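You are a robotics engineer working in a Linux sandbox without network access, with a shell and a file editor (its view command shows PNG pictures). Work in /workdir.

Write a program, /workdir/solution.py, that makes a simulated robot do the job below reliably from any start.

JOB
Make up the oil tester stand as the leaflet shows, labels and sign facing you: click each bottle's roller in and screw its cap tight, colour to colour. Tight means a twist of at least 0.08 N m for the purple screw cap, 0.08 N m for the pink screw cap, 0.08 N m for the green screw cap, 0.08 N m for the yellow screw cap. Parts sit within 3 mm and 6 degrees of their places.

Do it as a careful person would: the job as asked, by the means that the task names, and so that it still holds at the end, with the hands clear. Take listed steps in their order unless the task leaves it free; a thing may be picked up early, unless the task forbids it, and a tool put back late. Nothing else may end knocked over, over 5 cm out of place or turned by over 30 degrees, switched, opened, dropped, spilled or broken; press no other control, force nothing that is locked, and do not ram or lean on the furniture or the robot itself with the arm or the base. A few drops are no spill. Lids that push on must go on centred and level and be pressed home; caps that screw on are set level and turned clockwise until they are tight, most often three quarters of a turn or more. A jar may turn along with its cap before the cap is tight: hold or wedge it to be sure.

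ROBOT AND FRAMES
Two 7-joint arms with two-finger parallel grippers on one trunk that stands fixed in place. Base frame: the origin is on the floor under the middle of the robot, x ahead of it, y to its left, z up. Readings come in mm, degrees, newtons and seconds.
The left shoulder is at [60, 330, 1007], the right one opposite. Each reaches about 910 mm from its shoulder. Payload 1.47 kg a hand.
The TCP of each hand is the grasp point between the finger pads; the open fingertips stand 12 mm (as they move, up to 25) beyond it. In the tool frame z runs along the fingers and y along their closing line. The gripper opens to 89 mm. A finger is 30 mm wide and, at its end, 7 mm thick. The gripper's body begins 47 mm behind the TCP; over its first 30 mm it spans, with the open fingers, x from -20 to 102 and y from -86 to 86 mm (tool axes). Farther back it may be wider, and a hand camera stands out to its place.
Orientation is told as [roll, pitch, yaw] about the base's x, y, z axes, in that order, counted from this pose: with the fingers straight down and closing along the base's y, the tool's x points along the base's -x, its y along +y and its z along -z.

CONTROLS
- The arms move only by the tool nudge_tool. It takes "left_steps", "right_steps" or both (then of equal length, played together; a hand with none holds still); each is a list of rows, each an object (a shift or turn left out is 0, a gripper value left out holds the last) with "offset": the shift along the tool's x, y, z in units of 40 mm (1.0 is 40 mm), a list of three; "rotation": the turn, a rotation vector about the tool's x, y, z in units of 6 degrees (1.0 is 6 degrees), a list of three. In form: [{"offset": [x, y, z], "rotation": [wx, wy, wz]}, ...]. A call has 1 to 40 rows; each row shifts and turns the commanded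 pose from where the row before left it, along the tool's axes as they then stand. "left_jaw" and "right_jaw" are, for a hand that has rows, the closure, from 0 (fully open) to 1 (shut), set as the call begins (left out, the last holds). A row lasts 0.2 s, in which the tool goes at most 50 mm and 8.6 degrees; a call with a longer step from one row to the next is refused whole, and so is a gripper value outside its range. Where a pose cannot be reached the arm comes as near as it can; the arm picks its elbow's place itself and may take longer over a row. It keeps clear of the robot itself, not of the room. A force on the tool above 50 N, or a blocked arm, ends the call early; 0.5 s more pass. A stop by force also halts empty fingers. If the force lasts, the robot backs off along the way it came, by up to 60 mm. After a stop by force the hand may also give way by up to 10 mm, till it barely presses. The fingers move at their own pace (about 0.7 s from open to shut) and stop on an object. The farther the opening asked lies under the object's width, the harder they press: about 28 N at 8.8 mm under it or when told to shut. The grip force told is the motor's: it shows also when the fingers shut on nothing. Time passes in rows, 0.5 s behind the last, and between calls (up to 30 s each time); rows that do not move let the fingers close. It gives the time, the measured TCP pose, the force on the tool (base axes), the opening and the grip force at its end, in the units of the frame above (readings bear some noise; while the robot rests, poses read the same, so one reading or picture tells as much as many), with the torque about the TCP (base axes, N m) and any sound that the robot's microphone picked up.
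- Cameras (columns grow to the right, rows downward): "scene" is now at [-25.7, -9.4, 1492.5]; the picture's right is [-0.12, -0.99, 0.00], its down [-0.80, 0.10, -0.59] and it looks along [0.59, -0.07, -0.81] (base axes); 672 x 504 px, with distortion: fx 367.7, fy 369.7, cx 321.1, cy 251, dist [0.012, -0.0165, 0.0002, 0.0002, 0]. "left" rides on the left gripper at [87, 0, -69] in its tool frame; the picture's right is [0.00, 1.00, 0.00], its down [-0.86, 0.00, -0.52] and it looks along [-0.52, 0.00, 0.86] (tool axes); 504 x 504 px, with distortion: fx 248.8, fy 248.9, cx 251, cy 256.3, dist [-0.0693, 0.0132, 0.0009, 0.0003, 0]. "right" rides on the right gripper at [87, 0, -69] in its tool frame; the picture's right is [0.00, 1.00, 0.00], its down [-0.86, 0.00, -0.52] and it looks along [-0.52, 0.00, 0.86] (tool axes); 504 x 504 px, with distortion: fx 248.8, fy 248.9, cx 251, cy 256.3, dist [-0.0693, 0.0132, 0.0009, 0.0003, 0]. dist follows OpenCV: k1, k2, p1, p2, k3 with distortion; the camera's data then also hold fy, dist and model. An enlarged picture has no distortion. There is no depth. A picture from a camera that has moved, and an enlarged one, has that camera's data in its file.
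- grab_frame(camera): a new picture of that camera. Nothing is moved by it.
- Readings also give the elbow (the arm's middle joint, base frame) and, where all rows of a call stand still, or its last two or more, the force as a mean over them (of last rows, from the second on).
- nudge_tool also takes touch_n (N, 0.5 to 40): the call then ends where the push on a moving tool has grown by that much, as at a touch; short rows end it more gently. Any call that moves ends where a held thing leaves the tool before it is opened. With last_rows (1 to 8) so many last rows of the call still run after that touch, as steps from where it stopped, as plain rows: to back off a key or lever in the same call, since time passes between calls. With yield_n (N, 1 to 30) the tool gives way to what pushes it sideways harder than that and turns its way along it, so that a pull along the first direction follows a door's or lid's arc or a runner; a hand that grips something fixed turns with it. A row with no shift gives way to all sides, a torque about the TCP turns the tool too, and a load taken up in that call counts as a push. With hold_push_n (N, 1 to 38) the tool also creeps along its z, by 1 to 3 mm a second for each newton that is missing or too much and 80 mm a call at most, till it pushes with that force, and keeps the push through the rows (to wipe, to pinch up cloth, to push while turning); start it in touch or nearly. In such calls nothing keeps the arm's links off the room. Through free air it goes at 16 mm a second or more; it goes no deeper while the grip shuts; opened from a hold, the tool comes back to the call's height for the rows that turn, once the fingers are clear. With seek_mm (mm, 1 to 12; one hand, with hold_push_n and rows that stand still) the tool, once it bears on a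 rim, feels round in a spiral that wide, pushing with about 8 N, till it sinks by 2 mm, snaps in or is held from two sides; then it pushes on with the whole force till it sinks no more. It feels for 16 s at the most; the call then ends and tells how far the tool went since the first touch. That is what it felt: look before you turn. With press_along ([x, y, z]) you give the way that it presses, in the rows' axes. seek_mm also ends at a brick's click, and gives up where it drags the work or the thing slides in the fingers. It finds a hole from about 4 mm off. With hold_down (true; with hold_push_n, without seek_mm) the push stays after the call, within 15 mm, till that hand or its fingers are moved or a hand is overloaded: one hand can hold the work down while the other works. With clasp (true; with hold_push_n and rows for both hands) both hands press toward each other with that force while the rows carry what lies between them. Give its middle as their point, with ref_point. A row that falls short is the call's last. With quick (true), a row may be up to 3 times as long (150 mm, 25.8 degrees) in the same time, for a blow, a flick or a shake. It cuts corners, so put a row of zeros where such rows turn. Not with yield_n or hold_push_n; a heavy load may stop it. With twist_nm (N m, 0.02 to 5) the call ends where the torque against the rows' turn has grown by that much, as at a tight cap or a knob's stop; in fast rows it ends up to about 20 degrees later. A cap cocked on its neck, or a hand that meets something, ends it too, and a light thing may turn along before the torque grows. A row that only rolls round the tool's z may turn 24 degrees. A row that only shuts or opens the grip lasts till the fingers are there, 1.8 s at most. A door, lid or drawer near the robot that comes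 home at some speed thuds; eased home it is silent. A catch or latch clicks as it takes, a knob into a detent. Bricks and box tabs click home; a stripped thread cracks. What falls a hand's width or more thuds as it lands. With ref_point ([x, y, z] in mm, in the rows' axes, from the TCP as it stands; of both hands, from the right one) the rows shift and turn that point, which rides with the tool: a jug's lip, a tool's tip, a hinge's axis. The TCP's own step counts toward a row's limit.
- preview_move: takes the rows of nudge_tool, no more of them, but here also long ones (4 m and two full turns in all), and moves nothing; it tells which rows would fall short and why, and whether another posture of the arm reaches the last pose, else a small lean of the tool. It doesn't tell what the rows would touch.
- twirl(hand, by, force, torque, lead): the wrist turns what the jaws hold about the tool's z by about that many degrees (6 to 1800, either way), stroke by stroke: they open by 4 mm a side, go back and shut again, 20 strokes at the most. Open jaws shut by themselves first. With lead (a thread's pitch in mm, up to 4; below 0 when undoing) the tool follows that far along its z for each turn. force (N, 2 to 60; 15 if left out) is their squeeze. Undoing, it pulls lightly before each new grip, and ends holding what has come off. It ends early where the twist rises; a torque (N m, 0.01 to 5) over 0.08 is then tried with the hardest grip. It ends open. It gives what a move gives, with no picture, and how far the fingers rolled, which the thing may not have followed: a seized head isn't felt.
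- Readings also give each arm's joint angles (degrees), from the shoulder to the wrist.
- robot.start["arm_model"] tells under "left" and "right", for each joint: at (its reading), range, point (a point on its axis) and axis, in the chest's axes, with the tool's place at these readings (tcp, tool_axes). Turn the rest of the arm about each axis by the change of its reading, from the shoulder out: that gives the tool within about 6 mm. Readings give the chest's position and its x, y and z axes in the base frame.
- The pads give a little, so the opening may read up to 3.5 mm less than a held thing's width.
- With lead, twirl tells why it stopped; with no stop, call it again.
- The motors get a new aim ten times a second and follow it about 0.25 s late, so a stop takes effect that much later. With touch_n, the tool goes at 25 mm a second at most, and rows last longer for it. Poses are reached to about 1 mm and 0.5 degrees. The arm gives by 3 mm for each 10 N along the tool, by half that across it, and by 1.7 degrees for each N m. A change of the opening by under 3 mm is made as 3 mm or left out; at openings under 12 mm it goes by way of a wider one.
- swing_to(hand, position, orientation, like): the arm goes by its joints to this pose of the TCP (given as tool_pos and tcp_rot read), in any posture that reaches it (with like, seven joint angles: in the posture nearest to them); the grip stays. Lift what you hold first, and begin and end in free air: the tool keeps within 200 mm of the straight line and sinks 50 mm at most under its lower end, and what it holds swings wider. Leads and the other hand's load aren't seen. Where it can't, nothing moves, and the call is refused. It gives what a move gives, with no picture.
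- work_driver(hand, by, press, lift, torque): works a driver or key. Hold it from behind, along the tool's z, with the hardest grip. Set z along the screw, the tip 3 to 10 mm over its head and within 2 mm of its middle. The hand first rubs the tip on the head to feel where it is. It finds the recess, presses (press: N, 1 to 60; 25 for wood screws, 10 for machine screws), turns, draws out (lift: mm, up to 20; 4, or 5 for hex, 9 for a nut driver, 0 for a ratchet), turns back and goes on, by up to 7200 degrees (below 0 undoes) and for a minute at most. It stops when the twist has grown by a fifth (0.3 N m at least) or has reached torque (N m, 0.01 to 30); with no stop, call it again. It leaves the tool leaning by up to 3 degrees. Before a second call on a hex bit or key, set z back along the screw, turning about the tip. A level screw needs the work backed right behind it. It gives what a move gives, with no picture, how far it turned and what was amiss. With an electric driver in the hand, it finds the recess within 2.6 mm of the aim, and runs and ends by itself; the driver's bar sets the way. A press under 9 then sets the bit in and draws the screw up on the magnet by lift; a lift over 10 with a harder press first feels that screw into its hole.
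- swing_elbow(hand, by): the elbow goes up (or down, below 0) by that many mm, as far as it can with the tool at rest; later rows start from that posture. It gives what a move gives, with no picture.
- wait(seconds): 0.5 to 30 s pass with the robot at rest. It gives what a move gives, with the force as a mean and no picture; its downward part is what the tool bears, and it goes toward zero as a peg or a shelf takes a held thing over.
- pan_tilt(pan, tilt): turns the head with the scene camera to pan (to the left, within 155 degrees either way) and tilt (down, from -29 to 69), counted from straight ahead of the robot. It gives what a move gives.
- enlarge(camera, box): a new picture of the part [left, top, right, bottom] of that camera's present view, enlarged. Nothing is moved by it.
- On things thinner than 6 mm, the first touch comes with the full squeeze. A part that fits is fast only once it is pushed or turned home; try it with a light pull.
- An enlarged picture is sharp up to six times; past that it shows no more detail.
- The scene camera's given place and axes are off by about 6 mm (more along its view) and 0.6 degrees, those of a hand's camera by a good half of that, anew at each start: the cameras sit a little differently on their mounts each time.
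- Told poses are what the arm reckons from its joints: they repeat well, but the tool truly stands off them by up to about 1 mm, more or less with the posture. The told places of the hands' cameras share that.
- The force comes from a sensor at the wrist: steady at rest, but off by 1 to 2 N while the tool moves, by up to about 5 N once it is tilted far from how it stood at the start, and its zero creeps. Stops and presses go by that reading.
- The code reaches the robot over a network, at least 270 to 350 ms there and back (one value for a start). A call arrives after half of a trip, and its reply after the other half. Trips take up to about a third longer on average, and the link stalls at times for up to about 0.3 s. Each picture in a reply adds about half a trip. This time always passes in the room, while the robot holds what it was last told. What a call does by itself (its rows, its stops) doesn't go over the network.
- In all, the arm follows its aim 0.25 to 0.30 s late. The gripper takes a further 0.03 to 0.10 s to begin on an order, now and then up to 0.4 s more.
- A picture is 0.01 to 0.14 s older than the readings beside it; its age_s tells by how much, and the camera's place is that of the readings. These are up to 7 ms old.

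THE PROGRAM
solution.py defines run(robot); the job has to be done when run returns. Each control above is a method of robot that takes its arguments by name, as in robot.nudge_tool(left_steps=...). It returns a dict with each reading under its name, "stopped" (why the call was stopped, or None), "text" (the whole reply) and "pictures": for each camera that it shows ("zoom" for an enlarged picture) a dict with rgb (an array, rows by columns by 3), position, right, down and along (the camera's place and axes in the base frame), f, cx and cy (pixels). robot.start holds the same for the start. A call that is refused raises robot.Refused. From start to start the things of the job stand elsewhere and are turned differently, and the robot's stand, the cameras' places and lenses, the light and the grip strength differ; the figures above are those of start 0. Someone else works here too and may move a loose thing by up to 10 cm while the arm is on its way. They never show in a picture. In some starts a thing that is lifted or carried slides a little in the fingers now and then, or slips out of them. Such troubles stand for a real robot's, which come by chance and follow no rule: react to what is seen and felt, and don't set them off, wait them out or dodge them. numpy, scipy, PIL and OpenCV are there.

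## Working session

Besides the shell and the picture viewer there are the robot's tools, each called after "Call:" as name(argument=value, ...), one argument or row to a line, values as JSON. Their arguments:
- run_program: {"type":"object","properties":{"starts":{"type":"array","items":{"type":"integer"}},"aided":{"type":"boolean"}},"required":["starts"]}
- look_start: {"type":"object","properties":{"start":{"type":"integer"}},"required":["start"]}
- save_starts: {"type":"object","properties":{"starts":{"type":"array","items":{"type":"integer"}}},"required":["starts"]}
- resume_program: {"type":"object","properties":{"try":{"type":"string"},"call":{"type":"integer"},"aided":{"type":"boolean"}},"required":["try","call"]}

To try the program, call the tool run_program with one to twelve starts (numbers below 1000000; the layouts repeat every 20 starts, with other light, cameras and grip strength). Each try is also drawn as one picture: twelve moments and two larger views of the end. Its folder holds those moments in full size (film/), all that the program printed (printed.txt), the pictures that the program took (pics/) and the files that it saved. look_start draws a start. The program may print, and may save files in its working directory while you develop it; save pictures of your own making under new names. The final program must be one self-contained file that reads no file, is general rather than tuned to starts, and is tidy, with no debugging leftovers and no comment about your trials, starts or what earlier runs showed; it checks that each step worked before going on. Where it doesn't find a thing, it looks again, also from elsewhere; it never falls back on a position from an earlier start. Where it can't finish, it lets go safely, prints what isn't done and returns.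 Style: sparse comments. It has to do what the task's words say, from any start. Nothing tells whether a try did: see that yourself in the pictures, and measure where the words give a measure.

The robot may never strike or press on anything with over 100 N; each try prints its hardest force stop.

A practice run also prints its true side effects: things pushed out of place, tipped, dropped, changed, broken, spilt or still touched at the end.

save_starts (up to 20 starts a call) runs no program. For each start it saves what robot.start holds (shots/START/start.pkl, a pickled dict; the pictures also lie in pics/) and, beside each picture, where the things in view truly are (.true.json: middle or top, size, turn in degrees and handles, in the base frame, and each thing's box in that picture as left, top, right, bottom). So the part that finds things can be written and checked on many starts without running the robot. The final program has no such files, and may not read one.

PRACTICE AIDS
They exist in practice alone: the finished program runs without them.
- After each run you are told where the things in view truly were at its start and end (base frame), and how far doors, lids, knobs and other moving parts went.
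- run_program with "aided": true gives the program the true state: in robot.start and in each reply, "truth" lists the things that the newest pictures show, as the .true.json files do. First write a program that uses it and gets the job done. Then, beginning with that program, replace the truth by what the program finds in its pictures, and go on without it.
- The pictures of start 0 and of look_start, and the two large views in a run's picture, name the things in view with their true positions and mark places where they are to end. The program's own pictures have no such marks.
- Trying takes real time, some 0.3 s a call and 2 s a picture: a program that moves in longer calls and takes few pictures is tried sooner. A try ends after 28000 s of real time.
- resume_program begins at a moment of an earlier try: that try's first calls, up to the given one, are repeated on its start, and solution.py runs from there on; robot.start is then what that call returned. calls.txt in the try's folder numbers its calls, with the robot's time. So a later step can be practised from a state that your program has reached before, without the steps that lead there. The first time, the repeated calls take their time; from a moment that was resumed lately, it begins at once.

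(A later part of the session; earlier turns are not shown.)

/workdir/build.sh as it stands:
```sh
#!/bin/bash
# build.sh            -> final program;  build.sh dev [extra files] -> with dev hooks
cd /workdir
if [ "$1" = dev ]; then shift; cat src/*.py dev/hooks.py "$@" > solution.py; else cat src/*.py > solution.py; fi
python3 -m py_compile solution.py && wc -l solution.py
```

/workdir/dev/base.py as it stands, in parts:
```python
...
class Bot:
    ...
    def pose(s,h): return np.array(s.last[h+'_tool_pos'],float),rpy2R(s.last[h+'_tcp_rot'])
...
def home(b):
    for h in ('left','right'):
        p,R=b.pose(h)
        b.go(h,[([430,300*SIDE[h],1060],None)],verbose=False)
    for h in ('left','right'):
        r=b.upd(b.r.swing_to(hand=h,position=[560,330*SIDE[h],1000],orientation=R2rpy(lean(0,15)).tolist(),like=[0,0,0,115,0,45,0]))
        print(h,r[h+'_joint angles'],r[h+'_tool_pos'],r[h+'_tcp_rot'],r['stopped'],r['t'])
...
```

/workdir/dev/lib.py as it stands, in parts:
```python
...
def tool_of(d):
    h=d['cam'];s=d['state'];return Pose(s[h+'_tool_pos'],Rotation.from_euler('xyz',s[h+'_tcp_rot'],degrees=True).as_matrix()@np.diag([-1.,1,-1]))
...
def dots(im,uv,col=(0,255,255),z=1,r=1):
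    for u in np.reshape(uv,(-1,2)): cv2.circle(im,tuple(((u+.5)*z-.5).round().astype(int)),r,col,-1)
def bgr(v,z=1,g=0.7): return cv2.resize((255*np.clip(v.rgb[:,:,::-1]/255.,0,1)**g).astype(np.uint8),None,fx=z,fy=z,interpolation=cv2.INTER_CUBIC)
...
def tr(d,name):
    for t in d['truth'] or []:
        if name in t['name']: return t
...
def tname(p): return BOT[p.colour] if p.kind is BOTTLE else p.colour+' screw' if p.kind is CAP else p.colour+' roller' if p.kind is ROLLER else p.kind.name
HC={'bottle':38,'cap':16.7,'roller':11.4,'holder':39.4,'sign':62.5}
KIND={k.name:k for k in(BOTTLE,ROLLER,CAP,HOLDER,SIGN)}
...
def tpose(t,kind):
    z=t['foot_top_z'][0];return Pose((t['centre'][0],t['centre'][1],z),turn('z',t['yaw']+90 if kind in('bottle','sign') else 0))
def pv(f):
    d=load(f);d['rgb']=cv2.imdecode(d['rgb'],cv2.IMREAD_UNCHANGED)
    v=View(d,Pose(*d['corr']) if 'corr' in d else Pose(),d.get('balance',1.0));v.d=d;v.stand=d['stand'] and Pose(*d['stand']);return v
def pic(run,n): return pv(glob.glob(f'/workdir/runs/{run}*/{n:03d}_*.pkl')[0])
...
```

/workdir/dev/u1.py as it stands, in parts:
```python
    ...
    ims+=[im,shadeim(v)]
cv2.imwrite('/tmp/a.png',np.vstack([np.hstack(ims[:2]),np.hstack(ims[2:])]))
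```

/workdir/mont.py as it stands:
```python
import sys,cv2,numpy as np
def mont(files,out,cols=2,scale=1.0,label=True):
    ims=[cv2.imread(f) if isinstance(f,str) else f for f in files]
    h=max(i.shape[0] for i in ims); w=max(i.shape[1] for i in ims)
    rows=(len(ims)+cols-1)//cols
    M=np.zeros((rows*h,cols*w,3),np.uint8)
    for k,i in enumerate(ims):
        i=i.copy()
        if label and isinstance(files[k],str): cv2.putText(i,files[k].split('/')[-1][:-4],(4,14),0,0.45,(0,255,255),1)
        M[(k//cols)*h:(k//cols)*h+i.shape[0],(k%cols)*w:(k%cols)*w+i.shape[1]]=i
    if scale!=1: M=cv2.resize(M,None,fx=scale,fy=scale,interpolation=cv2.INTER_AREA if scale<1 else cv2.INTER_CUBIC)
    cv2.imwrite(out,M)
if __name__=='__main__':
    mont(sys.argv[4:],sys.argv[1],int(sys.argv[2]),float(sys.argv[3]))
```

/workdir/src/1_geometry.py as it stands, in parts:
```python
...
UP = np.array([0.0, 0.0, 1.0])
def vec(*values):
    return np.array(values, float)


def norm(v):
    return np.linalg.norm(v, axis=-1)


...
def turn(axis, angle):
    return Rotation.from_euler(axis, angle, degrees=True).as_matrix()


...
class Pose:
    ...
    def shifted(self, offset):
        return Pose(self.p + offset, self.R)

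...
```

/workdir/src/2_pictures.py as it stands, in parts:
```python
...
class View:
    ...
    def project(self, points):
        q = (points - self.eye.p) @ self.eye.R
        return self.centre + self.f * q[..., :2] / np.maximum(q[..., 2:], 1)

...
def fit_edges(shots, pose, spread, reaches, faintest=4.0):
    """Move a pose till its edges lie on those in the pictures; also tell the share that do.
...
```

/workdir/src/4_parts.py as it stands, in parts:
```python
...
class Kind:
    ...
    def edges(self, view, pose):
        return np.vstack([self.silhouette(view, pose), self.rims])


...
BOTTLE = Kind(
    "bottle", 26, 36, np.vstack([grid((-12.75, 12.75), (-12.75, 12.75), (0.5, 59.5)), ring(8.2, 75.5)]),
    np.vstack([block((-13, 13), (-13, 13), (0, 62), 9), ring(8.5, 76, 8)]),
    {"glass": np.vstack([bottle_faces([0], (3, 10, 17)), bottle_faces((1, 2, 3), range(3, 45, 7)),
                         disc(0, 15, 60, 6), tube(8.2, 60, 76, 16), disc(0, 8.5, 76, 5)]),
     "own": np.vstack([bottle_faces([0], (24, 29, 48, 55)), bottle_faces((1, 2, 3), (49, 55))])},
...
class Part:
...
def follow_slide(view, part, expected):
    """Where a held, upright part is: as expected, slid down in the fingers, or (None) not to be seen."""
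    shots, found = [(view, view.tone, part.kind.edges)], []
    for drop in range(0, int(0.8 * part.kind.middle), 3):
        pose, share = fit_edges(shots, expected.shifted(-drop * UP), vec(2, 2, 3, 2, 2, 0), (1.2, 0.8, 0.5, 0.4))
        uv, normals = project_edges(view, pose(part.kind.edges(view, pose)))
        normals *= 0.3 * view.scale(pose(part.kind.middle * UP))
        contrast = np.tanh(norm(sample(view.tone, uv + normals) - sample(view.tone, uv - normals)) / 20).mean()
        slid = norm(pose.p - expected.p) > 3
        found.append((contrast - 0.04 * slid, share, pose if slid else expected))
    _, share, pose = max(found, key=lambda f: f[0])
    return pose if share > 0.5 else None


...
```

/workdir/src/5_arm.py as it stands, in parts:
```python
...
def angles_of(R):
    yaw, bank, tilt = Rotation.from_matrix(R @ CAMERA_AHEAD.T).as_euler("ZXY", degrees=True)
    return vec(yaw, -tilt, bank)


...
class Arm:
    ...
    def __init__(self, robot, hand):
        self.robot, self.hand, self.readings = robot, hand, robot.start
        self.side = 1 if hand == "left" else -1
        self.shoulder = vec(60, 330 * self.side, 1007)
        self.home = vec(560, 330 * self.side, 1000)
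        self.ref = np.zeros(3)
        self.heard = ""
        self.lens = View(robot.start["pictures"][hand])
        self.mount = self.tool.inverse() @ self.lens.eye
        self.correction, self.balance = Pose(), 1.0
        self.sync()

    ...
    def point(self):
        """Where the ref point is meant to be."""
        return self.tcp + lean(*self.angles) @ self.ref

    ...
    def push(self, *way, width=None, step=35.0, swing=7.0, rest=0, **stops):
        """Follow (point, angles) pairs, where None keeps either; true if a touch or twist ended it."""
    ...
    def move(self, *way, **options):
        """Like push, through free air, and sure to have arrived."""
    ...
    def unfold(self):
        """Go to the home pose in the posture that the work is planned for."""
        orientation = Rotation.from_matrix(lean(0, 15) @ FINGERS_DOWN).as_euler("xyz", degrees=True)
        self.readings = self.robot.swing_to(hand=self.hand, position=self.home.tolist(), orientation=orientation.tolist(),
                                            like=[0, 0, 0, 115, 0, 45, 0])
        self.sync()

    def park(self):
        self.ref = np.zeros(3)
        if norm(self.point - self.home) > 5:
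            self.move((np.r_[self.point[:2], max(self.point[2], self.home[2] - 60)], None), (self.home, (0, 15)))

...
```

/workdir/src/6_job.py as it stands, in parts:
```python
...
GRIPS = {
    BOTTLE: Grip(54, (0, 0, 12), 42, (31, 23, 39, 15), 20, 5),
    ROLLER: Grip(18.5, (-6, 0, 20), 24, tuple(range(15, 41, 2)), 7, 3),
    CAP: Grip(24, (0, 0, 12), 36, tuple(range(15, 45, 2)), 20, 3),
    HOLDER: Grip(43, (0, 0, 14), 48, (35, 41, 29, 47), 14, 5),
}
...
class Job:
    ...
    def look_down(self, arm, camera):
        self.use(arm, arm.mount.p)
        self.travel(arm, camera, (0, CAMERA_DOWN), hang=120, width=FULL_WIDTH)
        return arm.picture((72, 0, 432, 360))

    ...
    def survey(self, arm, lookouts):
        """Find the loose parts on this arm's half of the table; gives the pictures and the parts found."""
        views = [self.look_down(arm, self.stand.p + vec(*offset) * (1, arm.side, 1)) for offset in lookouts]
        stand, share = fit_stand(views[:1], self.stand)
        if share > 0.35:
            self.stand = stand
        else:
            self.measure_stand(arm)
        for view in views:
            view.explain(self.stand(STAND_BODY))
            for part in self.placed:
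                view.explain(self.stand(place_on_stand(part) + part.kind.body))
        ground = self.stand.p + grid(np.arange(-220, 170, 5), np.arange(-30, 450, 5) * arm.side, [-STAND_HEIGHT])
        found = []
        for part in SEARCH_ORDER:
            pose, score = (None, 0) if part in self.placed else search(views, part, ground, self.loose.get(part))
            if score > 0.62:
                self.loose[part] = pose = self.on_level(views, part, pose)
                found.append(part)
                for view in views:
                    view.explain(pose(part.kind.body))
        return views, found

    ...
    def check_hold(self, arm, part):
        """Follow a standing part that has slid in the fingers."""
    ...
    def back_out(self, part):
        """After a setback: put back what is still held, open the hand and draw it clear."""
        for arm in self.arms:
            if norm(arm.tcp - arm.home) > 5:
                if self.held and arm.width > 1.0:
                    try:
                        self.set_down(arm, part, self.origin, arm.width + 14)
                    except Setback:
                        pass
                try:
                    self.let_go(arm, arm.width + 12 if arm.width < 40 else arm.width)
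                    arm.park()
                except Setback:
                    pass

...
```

```bash
cd /workdir; grep -v survey runs/031_start8/log.txt | cut -c1-190 | awk '/== pink bottle/{exit} {print}' | tail -n +6 | head -48; echo; grep -v survey runs/031_start9/log.txt | cut -c1-190 | awk '/== yellow bottle/{f=1} f' | head -32;  grep -v survey runs/031_start9/log.txt | cut -c1-190 | awk '/== sign/{f=1} f'
```

```text
  choose c37 p17 plan right h54 pick[17. 31.] place[-0. 31.] spot[719.4 125.4 759.1] open42 
  pinpoint c39 p18 P[ 731.8 -200.   749.1] yaw14.1 axis[-0.  -0.  57.3] 
  is_there c39 p18 True 
  follow_slide c49 p19 P[685.7 125.6 808.7] yaw0.2 axis[ 0.2 -0.3 57.3] exp P[685.7 125.6 808.7] yaw0.2 axis[ 0.2 -0.3 57.3]
  sight_place c50 p20 [719.  125.3 759.1] 
   c53 t98 r [712.6, 125.8, 839.7] [-0.3, 30.7, -180.0] F [-0.3, 0.4, -0.3] w 26.0 stopped in row 7 (right hand): the force on the tool changed by as muc 
  follow_slide c55 p21 P[718.9 125.3 781.5] yaw0.2 axis[ 0.2 -0.2 57.3] exp P[718.9 125.3 781.5] yaw0.2 axis[ 0.2 -0.2 57.3]
   c58 t105 r [712.4, 125.2, 838.9] [-0.2, 30.6, -180.0] F [-0.5, -0.2, -0.9] w 26.0 stopped in row 7 (right hand): the force on the tool changed by as muc 
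  follow_slide c60 p22 P[718.7 125.1 782.2] yaw0.1 axis[ 0.2 -0.3 57.3] exp P[718.7 125.1 782.2] yaw0.1 axis[ 0.2 -0.3 57.3]
   c65 t115 r [713.8, 125.0, 841.2] [-0.3, 30.6, -180.0] F [-0.5, 0.3, -0.1] w 26.0 stopped in row 7 (right hand): the force on the tool changed by as muc 
  follow_slide c67 p23 P[720.2 125.6 782.9] yaw0.2 axis[ 0.2 -0.3 57.3] exp P[720.2 125.6 782.9] yaw0.2 axis[ 0.2 -0.3 57.3]
   c72 t125 r [711.7, 126.0, 840.0] [-0.3, 30.7, -180.0] F [0.2, 0.3, -0.9] w 26.0 stopped in row 8 (right hand): the force on the tool changed by as muc 
  follow_slide c74 p24 P[717.8 126.2 780.9] yaw0.2 axis[ 0.2 -0.3 57.3] exp P[717.8 126.2 780.9] yaw0.2 axis[ 0.2 -0.3 57.3]
   c76 t130 r [713.0, 126.6, 840.5] [-0.3, 30.7, -180.0] F [0.4, -0.2, 0.0] w 26.0 stopped in row 7 (right hand): the force on the tool changed by as muc 
  follow_slide c78 p25 P[718.9 127.2 782.1] yaw0.1 axis[ 0.3 -0.2 57.3] exp P[718.9 127.2 782.1] yaw0.1 axis[ 0.3 -0.2 57.3]
   c83 t140 r [712.2, 124.4, 838.6] [-0.3, 30.6, -180.0] F [-0.4, 0.5, -0.8] w 26.0 stopped in row 7 (right hand): the force on the tool changed by as muc 
  follow_slide c85 p26 P[719.2 124.3 781.1] yaw0.1 axis[ 0.2 -0.2 57.3] exp P[719.2 124.3 781.1] yaw0.1 axis[ 0.2 -0.2 57.3]
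   c90 t150 r [716.7, 124.8, 843.1] [-0.3, 30.8, -180.0] F [0.2, 0.0, 0.4] w 26.0 stopped in row 6 (right hand): the force on the tool changed by as muc 
  follow_slide c92 p27 P[722.7 125.3 784.5] yaw0.2 axis[ 0.2 -0.2 57.3] exp P[722.7 125.3 784.5] yaw0.2 axis[ 0.2 -0.2 57.3]
   c97 t160 r [710.7, 125.6, 839.5] [-0.5, 31.0, 179.9] F [0.6, 0.1, 0.8] w 26.0 stopped in row 8 (right hand): the force on the tool changed by as muc 
  follow_slide c99 p28 P[715.6 126.2 781.3] yaw0.1 axis[-0.  -0.4 57.3] exp P[715.6 126.2 781.3] yaw0.1 axis[-0.  -0.4 57.3]
  seat SETBACK it won't go in
  fit SETBACK it won't go in
   c104 t174 r [725.8, -201.3, 813.1] [-0.1, 30.8, -165.9] F [0.3, 0.0, -0.3] w 26.0 stopped in row 10 (right hand): the force on the tool changed by as mu 
  find_label c112 p30 P[ 733.8 -200.   749.1] yaw16.1 axis[-0.  -0.  57.3] 
  locate c112 p30 P[ 733.8 -200.   749.1] yaw16.1 axis[-0.  -0.  57.3] 
  choose c112 p30 plan right h54 pick[16.1 31. ] place[-0.1 31. ] spot[719.5 125.6 759.4] open42 
  pinpoint c114 p31 P[ 732.8 -199.5  749.1] yaw14.3 axis[-0.  -0.  57.3] 
  is_there c114 p31 True 
  follow_slide c123 p32 P[686.2 126.1 808.4] yaw0.3 axis[ 0.3 -0.3 57.3] exp P[686.2 126.1 808.4] yaw0.3 axis[ 0.3 -0.3 57.3]
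  sight_place c124 p33 [719.2 125.5 759.4] 
   c129 t224 r [712.7, 125.8, 823.4] [-0.3, 30.7, -179.8] F [0.0, -0.3, 0.0] w 26.0 stopped in row 14 (right hand): the force on the tool changed by as mu 
  seat c129 p33 None rest [-0.7  0.6 -0.3]
  pinpoint c133 p34 P[719.2 126.  759.4] yaw0.2 axis[-0.  -0.  57.3] 
  is_there c133 p34 True 
  fit c133 p34 True 

== yellow bottle t 236.2
  find_label c140 p39 P[734.2 295.7 748.5] yaw29.0 axis[ 0.   0.  57.3] 
  locate c140 p39 P[734.2 295.7 748.5] yaw29.0 axis[ 0.   0.  57.3] 
  choose c140 p39 plan left h54 pick[29. 31.] place[ 0.2 31. ] spot[719.3 -48.4 758.9] open42 
  pinpoint c142 p40 P[734.6 295.7 748.5] yaw27.2 axis[ 0.   0.  57.3] 
  is_there c142 p40 True 
   c153 t266 l [727.6, 284.4, 924.1] [-0.1, 30.8, -153.8] F [0.4, 0.7, 0.4] w 0.0 stopped in row 5 (left hand): the held thing left the tool; the comman 
  fit SETBACK stopped in row 5 (left hand): the held thing left the tool; the commanded pose is now the measured one
  locate c159 p42 P[719.  294.3 761.9] yaw-22.6 axis[-52.3 -23.3   0. ] 
  choose c159 p42 plan left h40 pick[24. 10.] place[90. 10.] spot[614.9 136.3 761.9] open42 
  pinpoint c161 p43 P[718.6 292.8 761.9] yaw14.6 axis[-53.  -21.7   0. ] 
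  is_there c161 p43 True 
   c172 t304 l [614.2, 93.1, 778.3] [0.1, 10.0, -90.0] F [0.4, 0.2, 0.2] w 26.0 stopped in row 10 (left hand): the force on the tool changed by as muc 
  rearrange c174 p43 None 
  fit c174 p43 False 
  locate c178 p45 P[618.5 137.3 761.8] yaw0.0 axis[ -2.  -57.3   0. ] 
  choose c178 p45 plan left h45 pick[-92. -30.] place[-90.  60.] spot[615.  100.  748.8] open42 
  pinpoint c180 p46 P[614.3 135.7 761.8] yaw107.9 axis[ -0.2 -57.3   0. ] 
  is_there c180 p46 True 
  rearrange SETBACK the left arm can't reach
  fit SETBACK the left arm can't reach
  locate c189 p48 P[619.5 136.3 761.8] yaw0.0 axis[ -2.  -57.3   0. ] 
  choose c189 p48 plan left h45 pick[-92. -30.] place[-90.  60.] spot[614.8 100.1 748.9] open42 
  pinpoint c191 p49 P[614.2 135.4 761.8] yaw108.3 axis[ -0.  -57.3   0. ] 
  is_there c191 p49 True 
  rearrange SETBACK the left arm can't reach
  fit SETBACK the left arm can't reach
  locate c200 p51 P[620.6 135.1 761.5] yaw176.0 axis[ -4.  -57.2   0. ] 
  choose c200 p51 plan left h45 pick[-94. -30.] place[-90.  60.] spot[615.  100.1 748.5] open42 
  pinpoint c202 p52 P[614.5 135.7 761.5] yaw179.8 axis[ -0.2 -57.3   0. ] 
  is_there c202 p52 True 
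  rearrange SETBACK the left arm can't reach
== sign t 1379.3
  locate c734 p154 P[809.3 255.5 750.7] yaw-0.0 axis[ 0.   0.  57.3] 
  fit_sign c736 p155 P[808.9 255.  751.6] yaw0.1 axis[ 0.1  0.1 57.3] 
   c743 t1410 l [799.9, 237.3, 914.7] [-16.6, 43.9, 78.6] F [0.2, -0.2, 0.2] w 0.0 stopped in row 9 (left hand): the held thing left the tool; the comman 
  put_up_sign SETBACK stopped in row 9 (left hand): the held thing left the tool; the commanded pose is now the measured one
  locate c749 p157 P[813.1 256.5 750.9] yaw-2.0 axis[ 0.   0.  57.3] 
  fit_sign c751 p158 P[808.8 256.5 751.4] yaw-0.0 axis[ 4.8  0.1 57.1] 
  put_up_sign SETBACK the grip missed
  locate c764 p160 P[812.2 256.5 750.9] yaw0.0 axis[ 0.   0.  57.3] 
  fit_sign c766 p161 P[809.6 256.6 751.6] yaw0.1 axis[ 2.6  0.1 57.2] 
  fit_sign c779 p162 P[778.2  39.2 809.4] yaw0.1 axis[-5.1  0.1 57.1] 
   c782 t1495 l [765.9, 20.7, 902.6] [-6.8, 44.3, 85.2] F [-0.1, -0.3, 1.0] w 1.9 stopped in row 14 (left hand): the force on the tool changed by as muc 
  seat c782 p162 None rest [0.1 0.1 0.7]
  fit_sign c786 p163 P[777.3  38.3 763.6] yaw0.1 axis[-4.9  0.1 57.1] 
   c791 t1518 l [773.1, 107.3, 897.5] [-2.1, 54.9, 88.5] F [1.0, -0.4, 0.9] w 1.9 stopped in row 7 (left hand): the force on the tool changed by as much 
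  fit_sign c795 p164 P[777.1  39.1 763.6] yaw0.4 axis[-1.8  0.1 57.3] 
  put_up_sign c795 p164 True 
```

```bash
cd /workdir/dev; cat > u3.py <<'E'
from lib import *
for n in (19,21,22,27,28,32):
    v=pic('031_start8',n);t=tr(v.d,'calm');T=tool_of(v.d)@Pose(*v.d['held']);s=tr(v.d,'stand')
    print(n,t['centre'],t['yaw'],t['tilt'],t['foot_top_z'],'exp',T(38*UP),T.yaw,s and (s['centre'],s['yaw']),v.stand.p,v.stand.yaw)
ims=[]
for n in (19,21,32):
    v=pic('031_start8',n);T=tool_of(v.d)@Pose(*v.d['held']);im=bgr(v);dots(im,v.project(T(BOTTLE.edges(v,T)[:,0])));ims.append(im)
cv2.imwrite('/tmp/a.png',np.hstack(ims))
E
python3 u3.py
```

```text
19 [687.0, 125.0, 847.0] -90.0 0 [809.0, 885.0] exp [685.84 125.53 846.68] 0.15451301686735627 ([737.0, 10.0, 764.0], -90.0) [737.36  10.36 779.06] -0.015912316258159507
21 [720.0, 125.0, 820.0] -90.0 0 [782.0, 858.0] exp [718.84 125.25 819.68] 0.25451301686734995 ([737.0, 10.0, 764.0], -90.0) [737.36  10.36 779.06] -0.015912316258159507
22 [720.0, 125.0, 820.0] -90.0 0 [782.0, 859.0] exp [719.04 124.63 819.98] 0.15451301686735605 ([737.0, 10.0, 764.0], -90.0) [737.36  10.36 779.06] -0.015912316258159507
27 [724.0, 125.0, 823.0] -90.0 0 [785.0, 861.0] exp [722.74 125.03 822.38] 0.1545130168673555 ([737.0, 10.0, 764.0], -90.0) [737.36  10.36 779.06] -0.015912316258159507
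28 [717.0, 126.0, 820.0] -90.0 0 [781.0, 858.0] exp [715.33 125.91 819.5 ] 0.1575170206279672 ([737.0, 10.0, 764.0], -90.0) [737.36  10.36 779.06] -0.015912316258159507
32 [687.0, 126.0, 847.0] -90.0 0 [808.0, 885.0] exp [686.24 125.66 846.48] 0.35451301686817666 ([737.0, 10.0, 764.0], -90.0) [737.34  10.53 779.4 ] -0.06551925666814888
```

View /tmp/a.png

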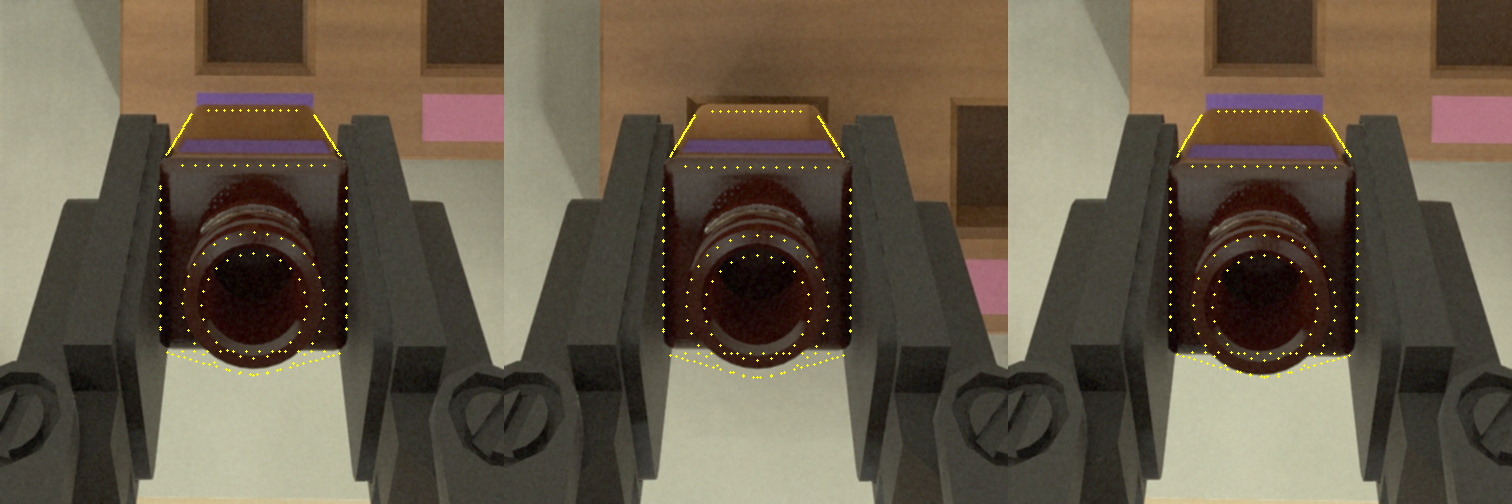

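```bash
cd /workdir/dev; cat > u4.py <<'E'
from lib import *
# in-hand: expected vs fit vs truth
import collections
E=collections.defaultdict(list)
for f in sorted(glob.glob('/workdir/runs/03[01]_*/*check_hold.pkl')):
    name=f.split('/')[-1].split('_')[1];kind=KIND[name.split('-')[-1]];part=Part(kind,name.split('-')[0] if '-' in name else 'yellow')
    v=pv(f);t=tr(v.d,tname(part))
    if not t: continue
    T=tool_of(v.d)@Pose(*v.d['held'])
    p,sh=fit_edges([(v,v.tone,kind.edges)],T,vec(2,2,0.7,0.7,0.7,0),(1.2,0.8,0.5,0.4))
    c=vec(*t['centre']);R=turn('z',-angles_of(tool_of(v.d).R)[0]);h=HC[kind.name]*UP
    E[kind.name].append(np.r_[R@(T(h)-c),R@(p(h)-c),sh])
for k,e in E.items():
    e=np.array(e);print(k,len(e),'mean',e.mean(0),'sd',e.std(0),'max',abs(e).max(0))
E
python3 u4.py
```

```text
bottle 58 mean [-0.52  0.12  0.36 -0.51  0.13  0.17  0.72] sd [0.71 0.35 2.18 0.51 0.45 2.03 0.05] max [ 1.76  0.88 15.2   2.12  1.23 14.8   0.8 ]
roller 25 mean [-0.26 -0.08 -0.21 -0.06 -0.12  0.13  0.75] sd [0.59 0.42 0.79 0.47 0.6  0.62 0.04] max [1.36 0.93 1.58 0.93 1.44 1.45 0.82]
cap 62 mean [-0.09  0.04 -0.27  0.09 -0.23 -0.25  0.79] sd [0.65 0.42 0.71 0.75 0.81 0.52 0.14] max [2.06 1.03 1.93 1.34 1.7  1.64 0.93]
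holder 4 mean [-0.2  -0.26 -0.69  0.25 -0.47  0.45  0.74] sd [0.42 0.2  0.47 1.28 0.81 0.46 0.07] max [0.92 0.56 1.24 1.55 1.57 0.99 0.83]
```

```bash
cd /workdir; python3 - <<'E'
s=open('src/4_parts.py').read()
s=s.replace("found.append((contrast - 0.04 * slid, share, pose if slid else expected))",
"found.append((contrast - 0.04 * slid, share, pose if slid else expected.shifted((pose.p - expected.p) * (0.6, 0.6, 0))))")
open('src/4_parts.py','w').write(s)

s=open('src/5_arm.py').read()
s=s.replace("""        self.ref = np.zeros(3)
        if norm(self.point - self.home) > 5:
            self.move((np.r_[self.point[:2], max(self.point[2], self.home[2] - 60)], None), (self.home, (0, 15)))
""","""        \"\"\"Go home; the elbow, which wanders as the arm works, is set right there.\"\"\"
        self.ref = np.zeros(3)
        if norm(self.point - self.home) > 5:
            self.push((np.r_[self.point[:2], max(self.point[2], self.home[2] - 60)], None), (self.home, (0, 15)), rest=1)
            self.unfold()
""")
open('src/5_arm.py','w').write(s)

s=open('src/6_job.py').read()
s=s.replace("(31, 23, 39, 15), 20, 5)","(31, 23, 39, 15), 20, 10)").replace("(35, 41, 29, 47), 14, 5)","(35, 41, 29, 47), 14, 8)")
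s=s.replace("""        views = [self.look_down(arm, self.stand.p + vec(*offset) * (1, arm.side, 1)) for offset in lookouts]
""","""        arm.park()
        views = [self.look_down(arm, self.stand.p + vec(*offset) * (1, arm.side, 1)) for offset in lookouts]
""")
open('src/6_job.py','w').write(s)
E
./build.sh dev
```

```text
1405 solution.py
```

Call:
run_program(
  starts=[2,9],
  aided=true,
)

```text
start 2: the program ran to its end; ended at 2129 s after 1109 calls; force stops 0; side effects: none; picture: runs/032_start2/film.png
truly, at the start (base frame, mm): calm blend bottle middle [732.0, -200.0, 787.0], turned -76.0 degrees; love blend bottle middle [735.0, -275.0, 787.0], turned -112.0 degrees; luck blend bottle middle [732.0, 220.0, 787.0], turned -99.0 degrees; joy blend bottle middle [735.0, 295.0, 787.0], turned -63.0 degrees; oil sign middle [809.0, 255.0, 813.0], turned -90.0 degrees; scent strip holder middle [802.0, -235.0, 788.0], turned 0.0 degrees; purple roller middle [602.0, 225.0, 764.0], turned 0.0 degrees; purple screw cap middle [665.0, -270.0, 766.0], turned 0.0 degrees; pink roller middle [602.0, -260.0, 764.0], turned 0.0 degrees; pink screw cap middle [665.0, 220.0, 766.0], turned 0.0 degrees; green roller middle [602.0, -205.0, 764.0], turned 0.0 degrees; green screw cap middle [665.0, 290.0, 766.0], turned 0.0 degrees; yellow roller middle [602.0, 280.0, 764.0], turned 0.0 degrees; yellow screw cap middle [665.0, -200.0, 766.0], turned 0.0 degrees
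truly, at the end (base frame, mm): calm blend bottle middle [805.0, 48.0, 762.0], turned 8.0 degrees; love blend bottle middle [709.0, 74.0, 797.0], turned -95.0 degrees; luck blend bottle middle [739.0, 219.0, 787.0], turned -99.0 degrees; joy blend bottle middle [607.0, 103.0, 787.0], turned -180.0 degrees; oil sign middle [764.0, 43.0, 825.0], turned -92.0 degrees; scent strip holder middle [715.0, -101.0, 804.0], turned 73.0 degrees; purple roller middle [811.0, 7.0, 762.0], turned 8.0 degrees; purple screw cap middle [599.0, -68.0, 766.0], turned -107.0 degrees; pink screw cap middle [709.0, 74.0, 839.0], turned 36.0 degrees; green roller middle [602.0, -205.0, 764.0], turned 0.0 degrees; green screw cap middle [665.0, 290.0, 766.0], turned 0.0 degrees; yellow roller middle [602.0, 280.0, 764.0], turned 0.0 degrees; yellow screw cap middle [665.0, -200.0, 766.0], turned 0.0 degrees; moon t-shirt middle [785.0, 531.0, 775.0], its own corners (two of the hem, then the upper outer ends) [[810.0, 471.0, 741.0], [763.0, 522.0, 741.0], [797.0, 635.0, 742.0], [825.0, 555.0, 741.0]], the middle of its top edge [806.0, 547.0, 817.0], 17% lying open; tester stand middle [725.0, 16.0, 764.0], turned -92.0 degrees; oil work board middle [702.0, 10.0, 753.0], turned -90.0 degrees
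[green-bottle c127 p34: it found no seat] [green-bottle c161 p39: it found no seat] [green-bottle c190 p44: it found no seat] [green-bottle c221 p49: it found no seat] [green-bottle c255 p54: it found no seat] [green-bottle c285 p59: it found no seat] [green-bottle c316 p64: it found no seat] [green-bottle c348 p69: it found no seat] Not done: the green bottle; it found no seat.
[yellow-bottle c382 p74: it found no seat] [yellow-bottle c413 p79: it found no seat] [yellow-bottle c434 p82: stopped in row 4 (left hand): the held thing ] [yellow-bottle c443 p85: it has moved] [yellow-bottle c457 p88: the fingers met something] [yellow-bottle c591 p112: it won't go in] Not done: the yellow bottle; it won't go in.
Not done: the green roller; the green bottle isn't in.
Not done: the yellow roller; the yellow bottle isn't in.
[purple-cap c726 p137: it won't go in] [purple-cap c753 p144: the grip missed] [purple-cap c833 p163: it found no seat] [purple-cap c863 p168: it found no seat] [purple-cap c896 p173: it found no seat] [purple-cap c932 p178: it found no seat] Not done: the purple cap; it found no seat.
Not done: the green cap; the green roller isn't in.
Not done: the yellow cap; the yellow roller isn't in.
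end t2128 calls 1109 pics 198 real 844

start 9: the program ran to its end; ended at 1402 s after 689 calls; force stops 0; side effects: none; picture: runs/032_start9/film.png
truly, at the start (base frame, mm): calm blend bottle middle [732.0, -200.0, 787.0], turned -76.0 degrees; love blend bottle middle [735.0, -275.0, 787.0], turned -112.0 degrees; luck blend bottle middle [732.0, 220.0, 787.0], turned -99.0 degrees; joy blend bottle middle [735.0, 295.0, 787.0], turned -63.0 degrees; oil sign middle [809.0, 255.0, 813.0], turned -90.0 degrees; scent strip holder middle [802.0, -235.0, 788.0], turned 0.0 degrees; purple roller middle [602.0, 225.0, 764.0], turned 0.0 degrees; purple screw cap middle [665.0, -270.0, 766.0], turned 0.0 degrees; pink roller middle [602.0, -260.0, 764.0], turned 0.0 degrees; pink screw cap middle [665.0, 220.0, 766.0], turned 0.0 degrees; green roller middle [602.0, -205.0, 764.0], turned 0.0 degrees; green screw cap middle [665.0, 290.0, 766.0], turned 0.0 degrees; yellow roller middle [602.0, 280.0, 764.0], turned 0.0 degrees; yellow screw cap middle [665.0, -200.0, 766.0], turned 0.0 degrees; oil work board middle [702.0, 10.0, 753.0], turned -90.0 degrees; tester stand middle [737.0, 10.0, 764.0], turned -90.0 degrees
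truly, at the end (base frame, mm): calm blend bottle middle [720.0, 125.0, 797.0], turned -93.0 degrees; love blend bottle middle [720.0, 67.0, 797.0], turned -92.0 degrees; luck blend bottle middle [720.0, 9.0, 797.0], turned -93.0 degrees; joy blend bottle middle [719.0, -49.0, 797.0], turned -93.0 degrees; oil sign middle [776.0, 38.0, 825.0], turned -90.0 degrees; scent strip holder middle [732.0, -106.0, 804.0], turned 75.0 degrees; purple roller middle [720.0, 125.0, 839.0], turned -20.0 degrees; purple screw cap middle [720.0, 125.0, 839.0], turned 78.0 degrees; pink roller middle [720.0, 67.0, 839.0], turned 29.0 degrees; pink screw cap middle [720.0, 67.0, 839.0], turned 36.0 degrees; green roller middle [720.0, 9.0, 839.0], turned 25.0 degrees; green screw cap middle [720.0, 9.0, 839.0], turned 31.0 degrees; yellow roller middle [719.0, -49.0, 839.0], turned -32.0 degrees; yellow screw cap middle [719.0, -49.0, 839.0], turned 81.0 degrees; moon t-shirt middle [785.0, 531.0, 775.0], its own corners (two of the hem, then the upper outer ends) [[810.0, 471.0, 741.0], [763.0, 522.0, 741.0], [797.0, 635.0, 742.0], [825.0, 555.0, 741.0]], the middle of its top edge [806.0, 547.0, 817.0], 17% lying open; oil work board middle [702.0, 10.0, 753.0], turned -90.0 degrees
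end t1402 calls 689 pics 104 real 590
```

```bash
cd /workdir; grep -v -e survey -e is_there -e find_label runs/032_start2/log.txt | cut -c1-170 | awk '/c413/{f=1} f' | head -75
```

```text
(no output)
```

```bash
cd /workdir; python3 - <<'E'
import re,collections
M=collections.OrderedDict()
for l in open('runs/032_start9/moves.txt'):
    m=re.match(r'c(\d+) (.) (\S*) (\S+) .*S(\d+) J \[(.*?)\] E \[(.*?)\]',l)
    k=(m[3],m[2]);J=[int(x) for x in m[6].split()];E=[int(x) for x in m[7].split()]
    M.setdefault(k,[]).append((int(m[5]),m[4],J,E))
for k,v in M.items():
    b=max(v);print(k,'S',b[0],b[1],'J3',min(x[2][2] for x in v),max(x[2][2] for x in v),'J7',min(x[2][6] for x in v),max(x[2][6] for x in v),'J5',min(x[2][4] for x in v),max(x[2][4] for x in v),'Ey',max(abs(x[3][1]) for x in v))
E
```

```text
('', 'l') S 488 set_width<calibrate<prepare J3 -53 11 J7 -142 59 J5 -38 0 Ey 524
('', 'r') S 489 set_width<calibrate<prepare J3 -9 14 J7 -172 63 J5 -40 0 Ey 354
('purple-bottle', 'r') S 634 move<inspect<fit J3 -16 17 J7 -7 51 J5 -30 2 Ey 334
('pink-bottle', 'r') S 595 move<inspect<fit J3 -24 17 J7 0 64 J5 -39 0 Ey 343
('green-bottle', 'r') S 419 unfold<park<use<look_down<survey<locate J3 1 1 J7 0 0 J5 0 0 Ey 330
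('green-bottle', 'l') S 555 move<inspect<fit J3 -10 16 J7 4 50 J5 -27 -3 Ey 332
('yellow-bottle', 'l') S 584 move<inspect<fit J3 -14 11 J7 0 69 J5 -40 -1 Ey 338
('purple-roller', 'l') S 568 move<inspect<fit J3 1 20 J7 0 44 J5 -28 1 Ey 329
('pink-roller', 'l') S 419 unfold<park<use<look_down<survey<locate J3 2 2 J7 -1 -1 J5 0 0 Ey 329
('pink-roller', 'r') S 638 move<inspect<fit J3 1 18 J7 4 48 J5 -30 -5 Ey 329
('green-roller', 'r') S 619 move<inspect<fit J3 0 17 J7 0 48 J5 -30 0 Ey 330
('yellow-roller', 'r') S 421 unfold<park<use<look_down<survey<locate J3 3 3 J7 -1 -1 J5 1 1 Ey 329
('yellow-roller', 'l') S 638 move<inspect<fit J3 -1 18 J7 3 44 J5 -27 -3 Ey 331
('purple-cap', 'l') S 419 unfold<park<use<look_down<survey<locate J3 -1 -1 J7 0 0 J5 0 0 Ey 330
('purple-cap', 'r') S 637 settle<seat<fit J3 -22 49 J7 -52 64 J5 -37 -6 Ey 327
('pink-cap', 'r') S 420 unfold<park<use<look_down<survey<locate J3 0 26 J7 -3 0 J5 0 4 Ey 330
('pink-cap', 'l') S 617 move<inspect<fit J3 -6 32 J7 -58 74 J5 -27 -3 Ey 333
('green-cap', 'l') S 639 move<inspect<fit J3 -12 30 J7 -59 72 J5 -28 -1 Ey 336
('yellow-cap', 'l') S 420 unfold<park<use<look_down<survey<locate J3 -15 -6 J7 1 2 J5 -2 -1 Ey 338
('yellow-cap', 'r') S 622 move<inspect<fit J3 -13 28 J7 -64 67 J5 -30 -4 Ey 329
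('holder', 'r') S 571 move<inspect<fit J3 -3 57 J7 -62 48 J5 -30 2 Ey 429
('sign', 'r') S 421 unfold<park<use<look_down<survey<locate J3 -13 53 J7 -143 0 J5 0 136 Ey 330
('sign', 'l') S 649 move<travel<put_up_sign J3 -107 93 J7 -88 149 J5 -147 65 Ey 422
```

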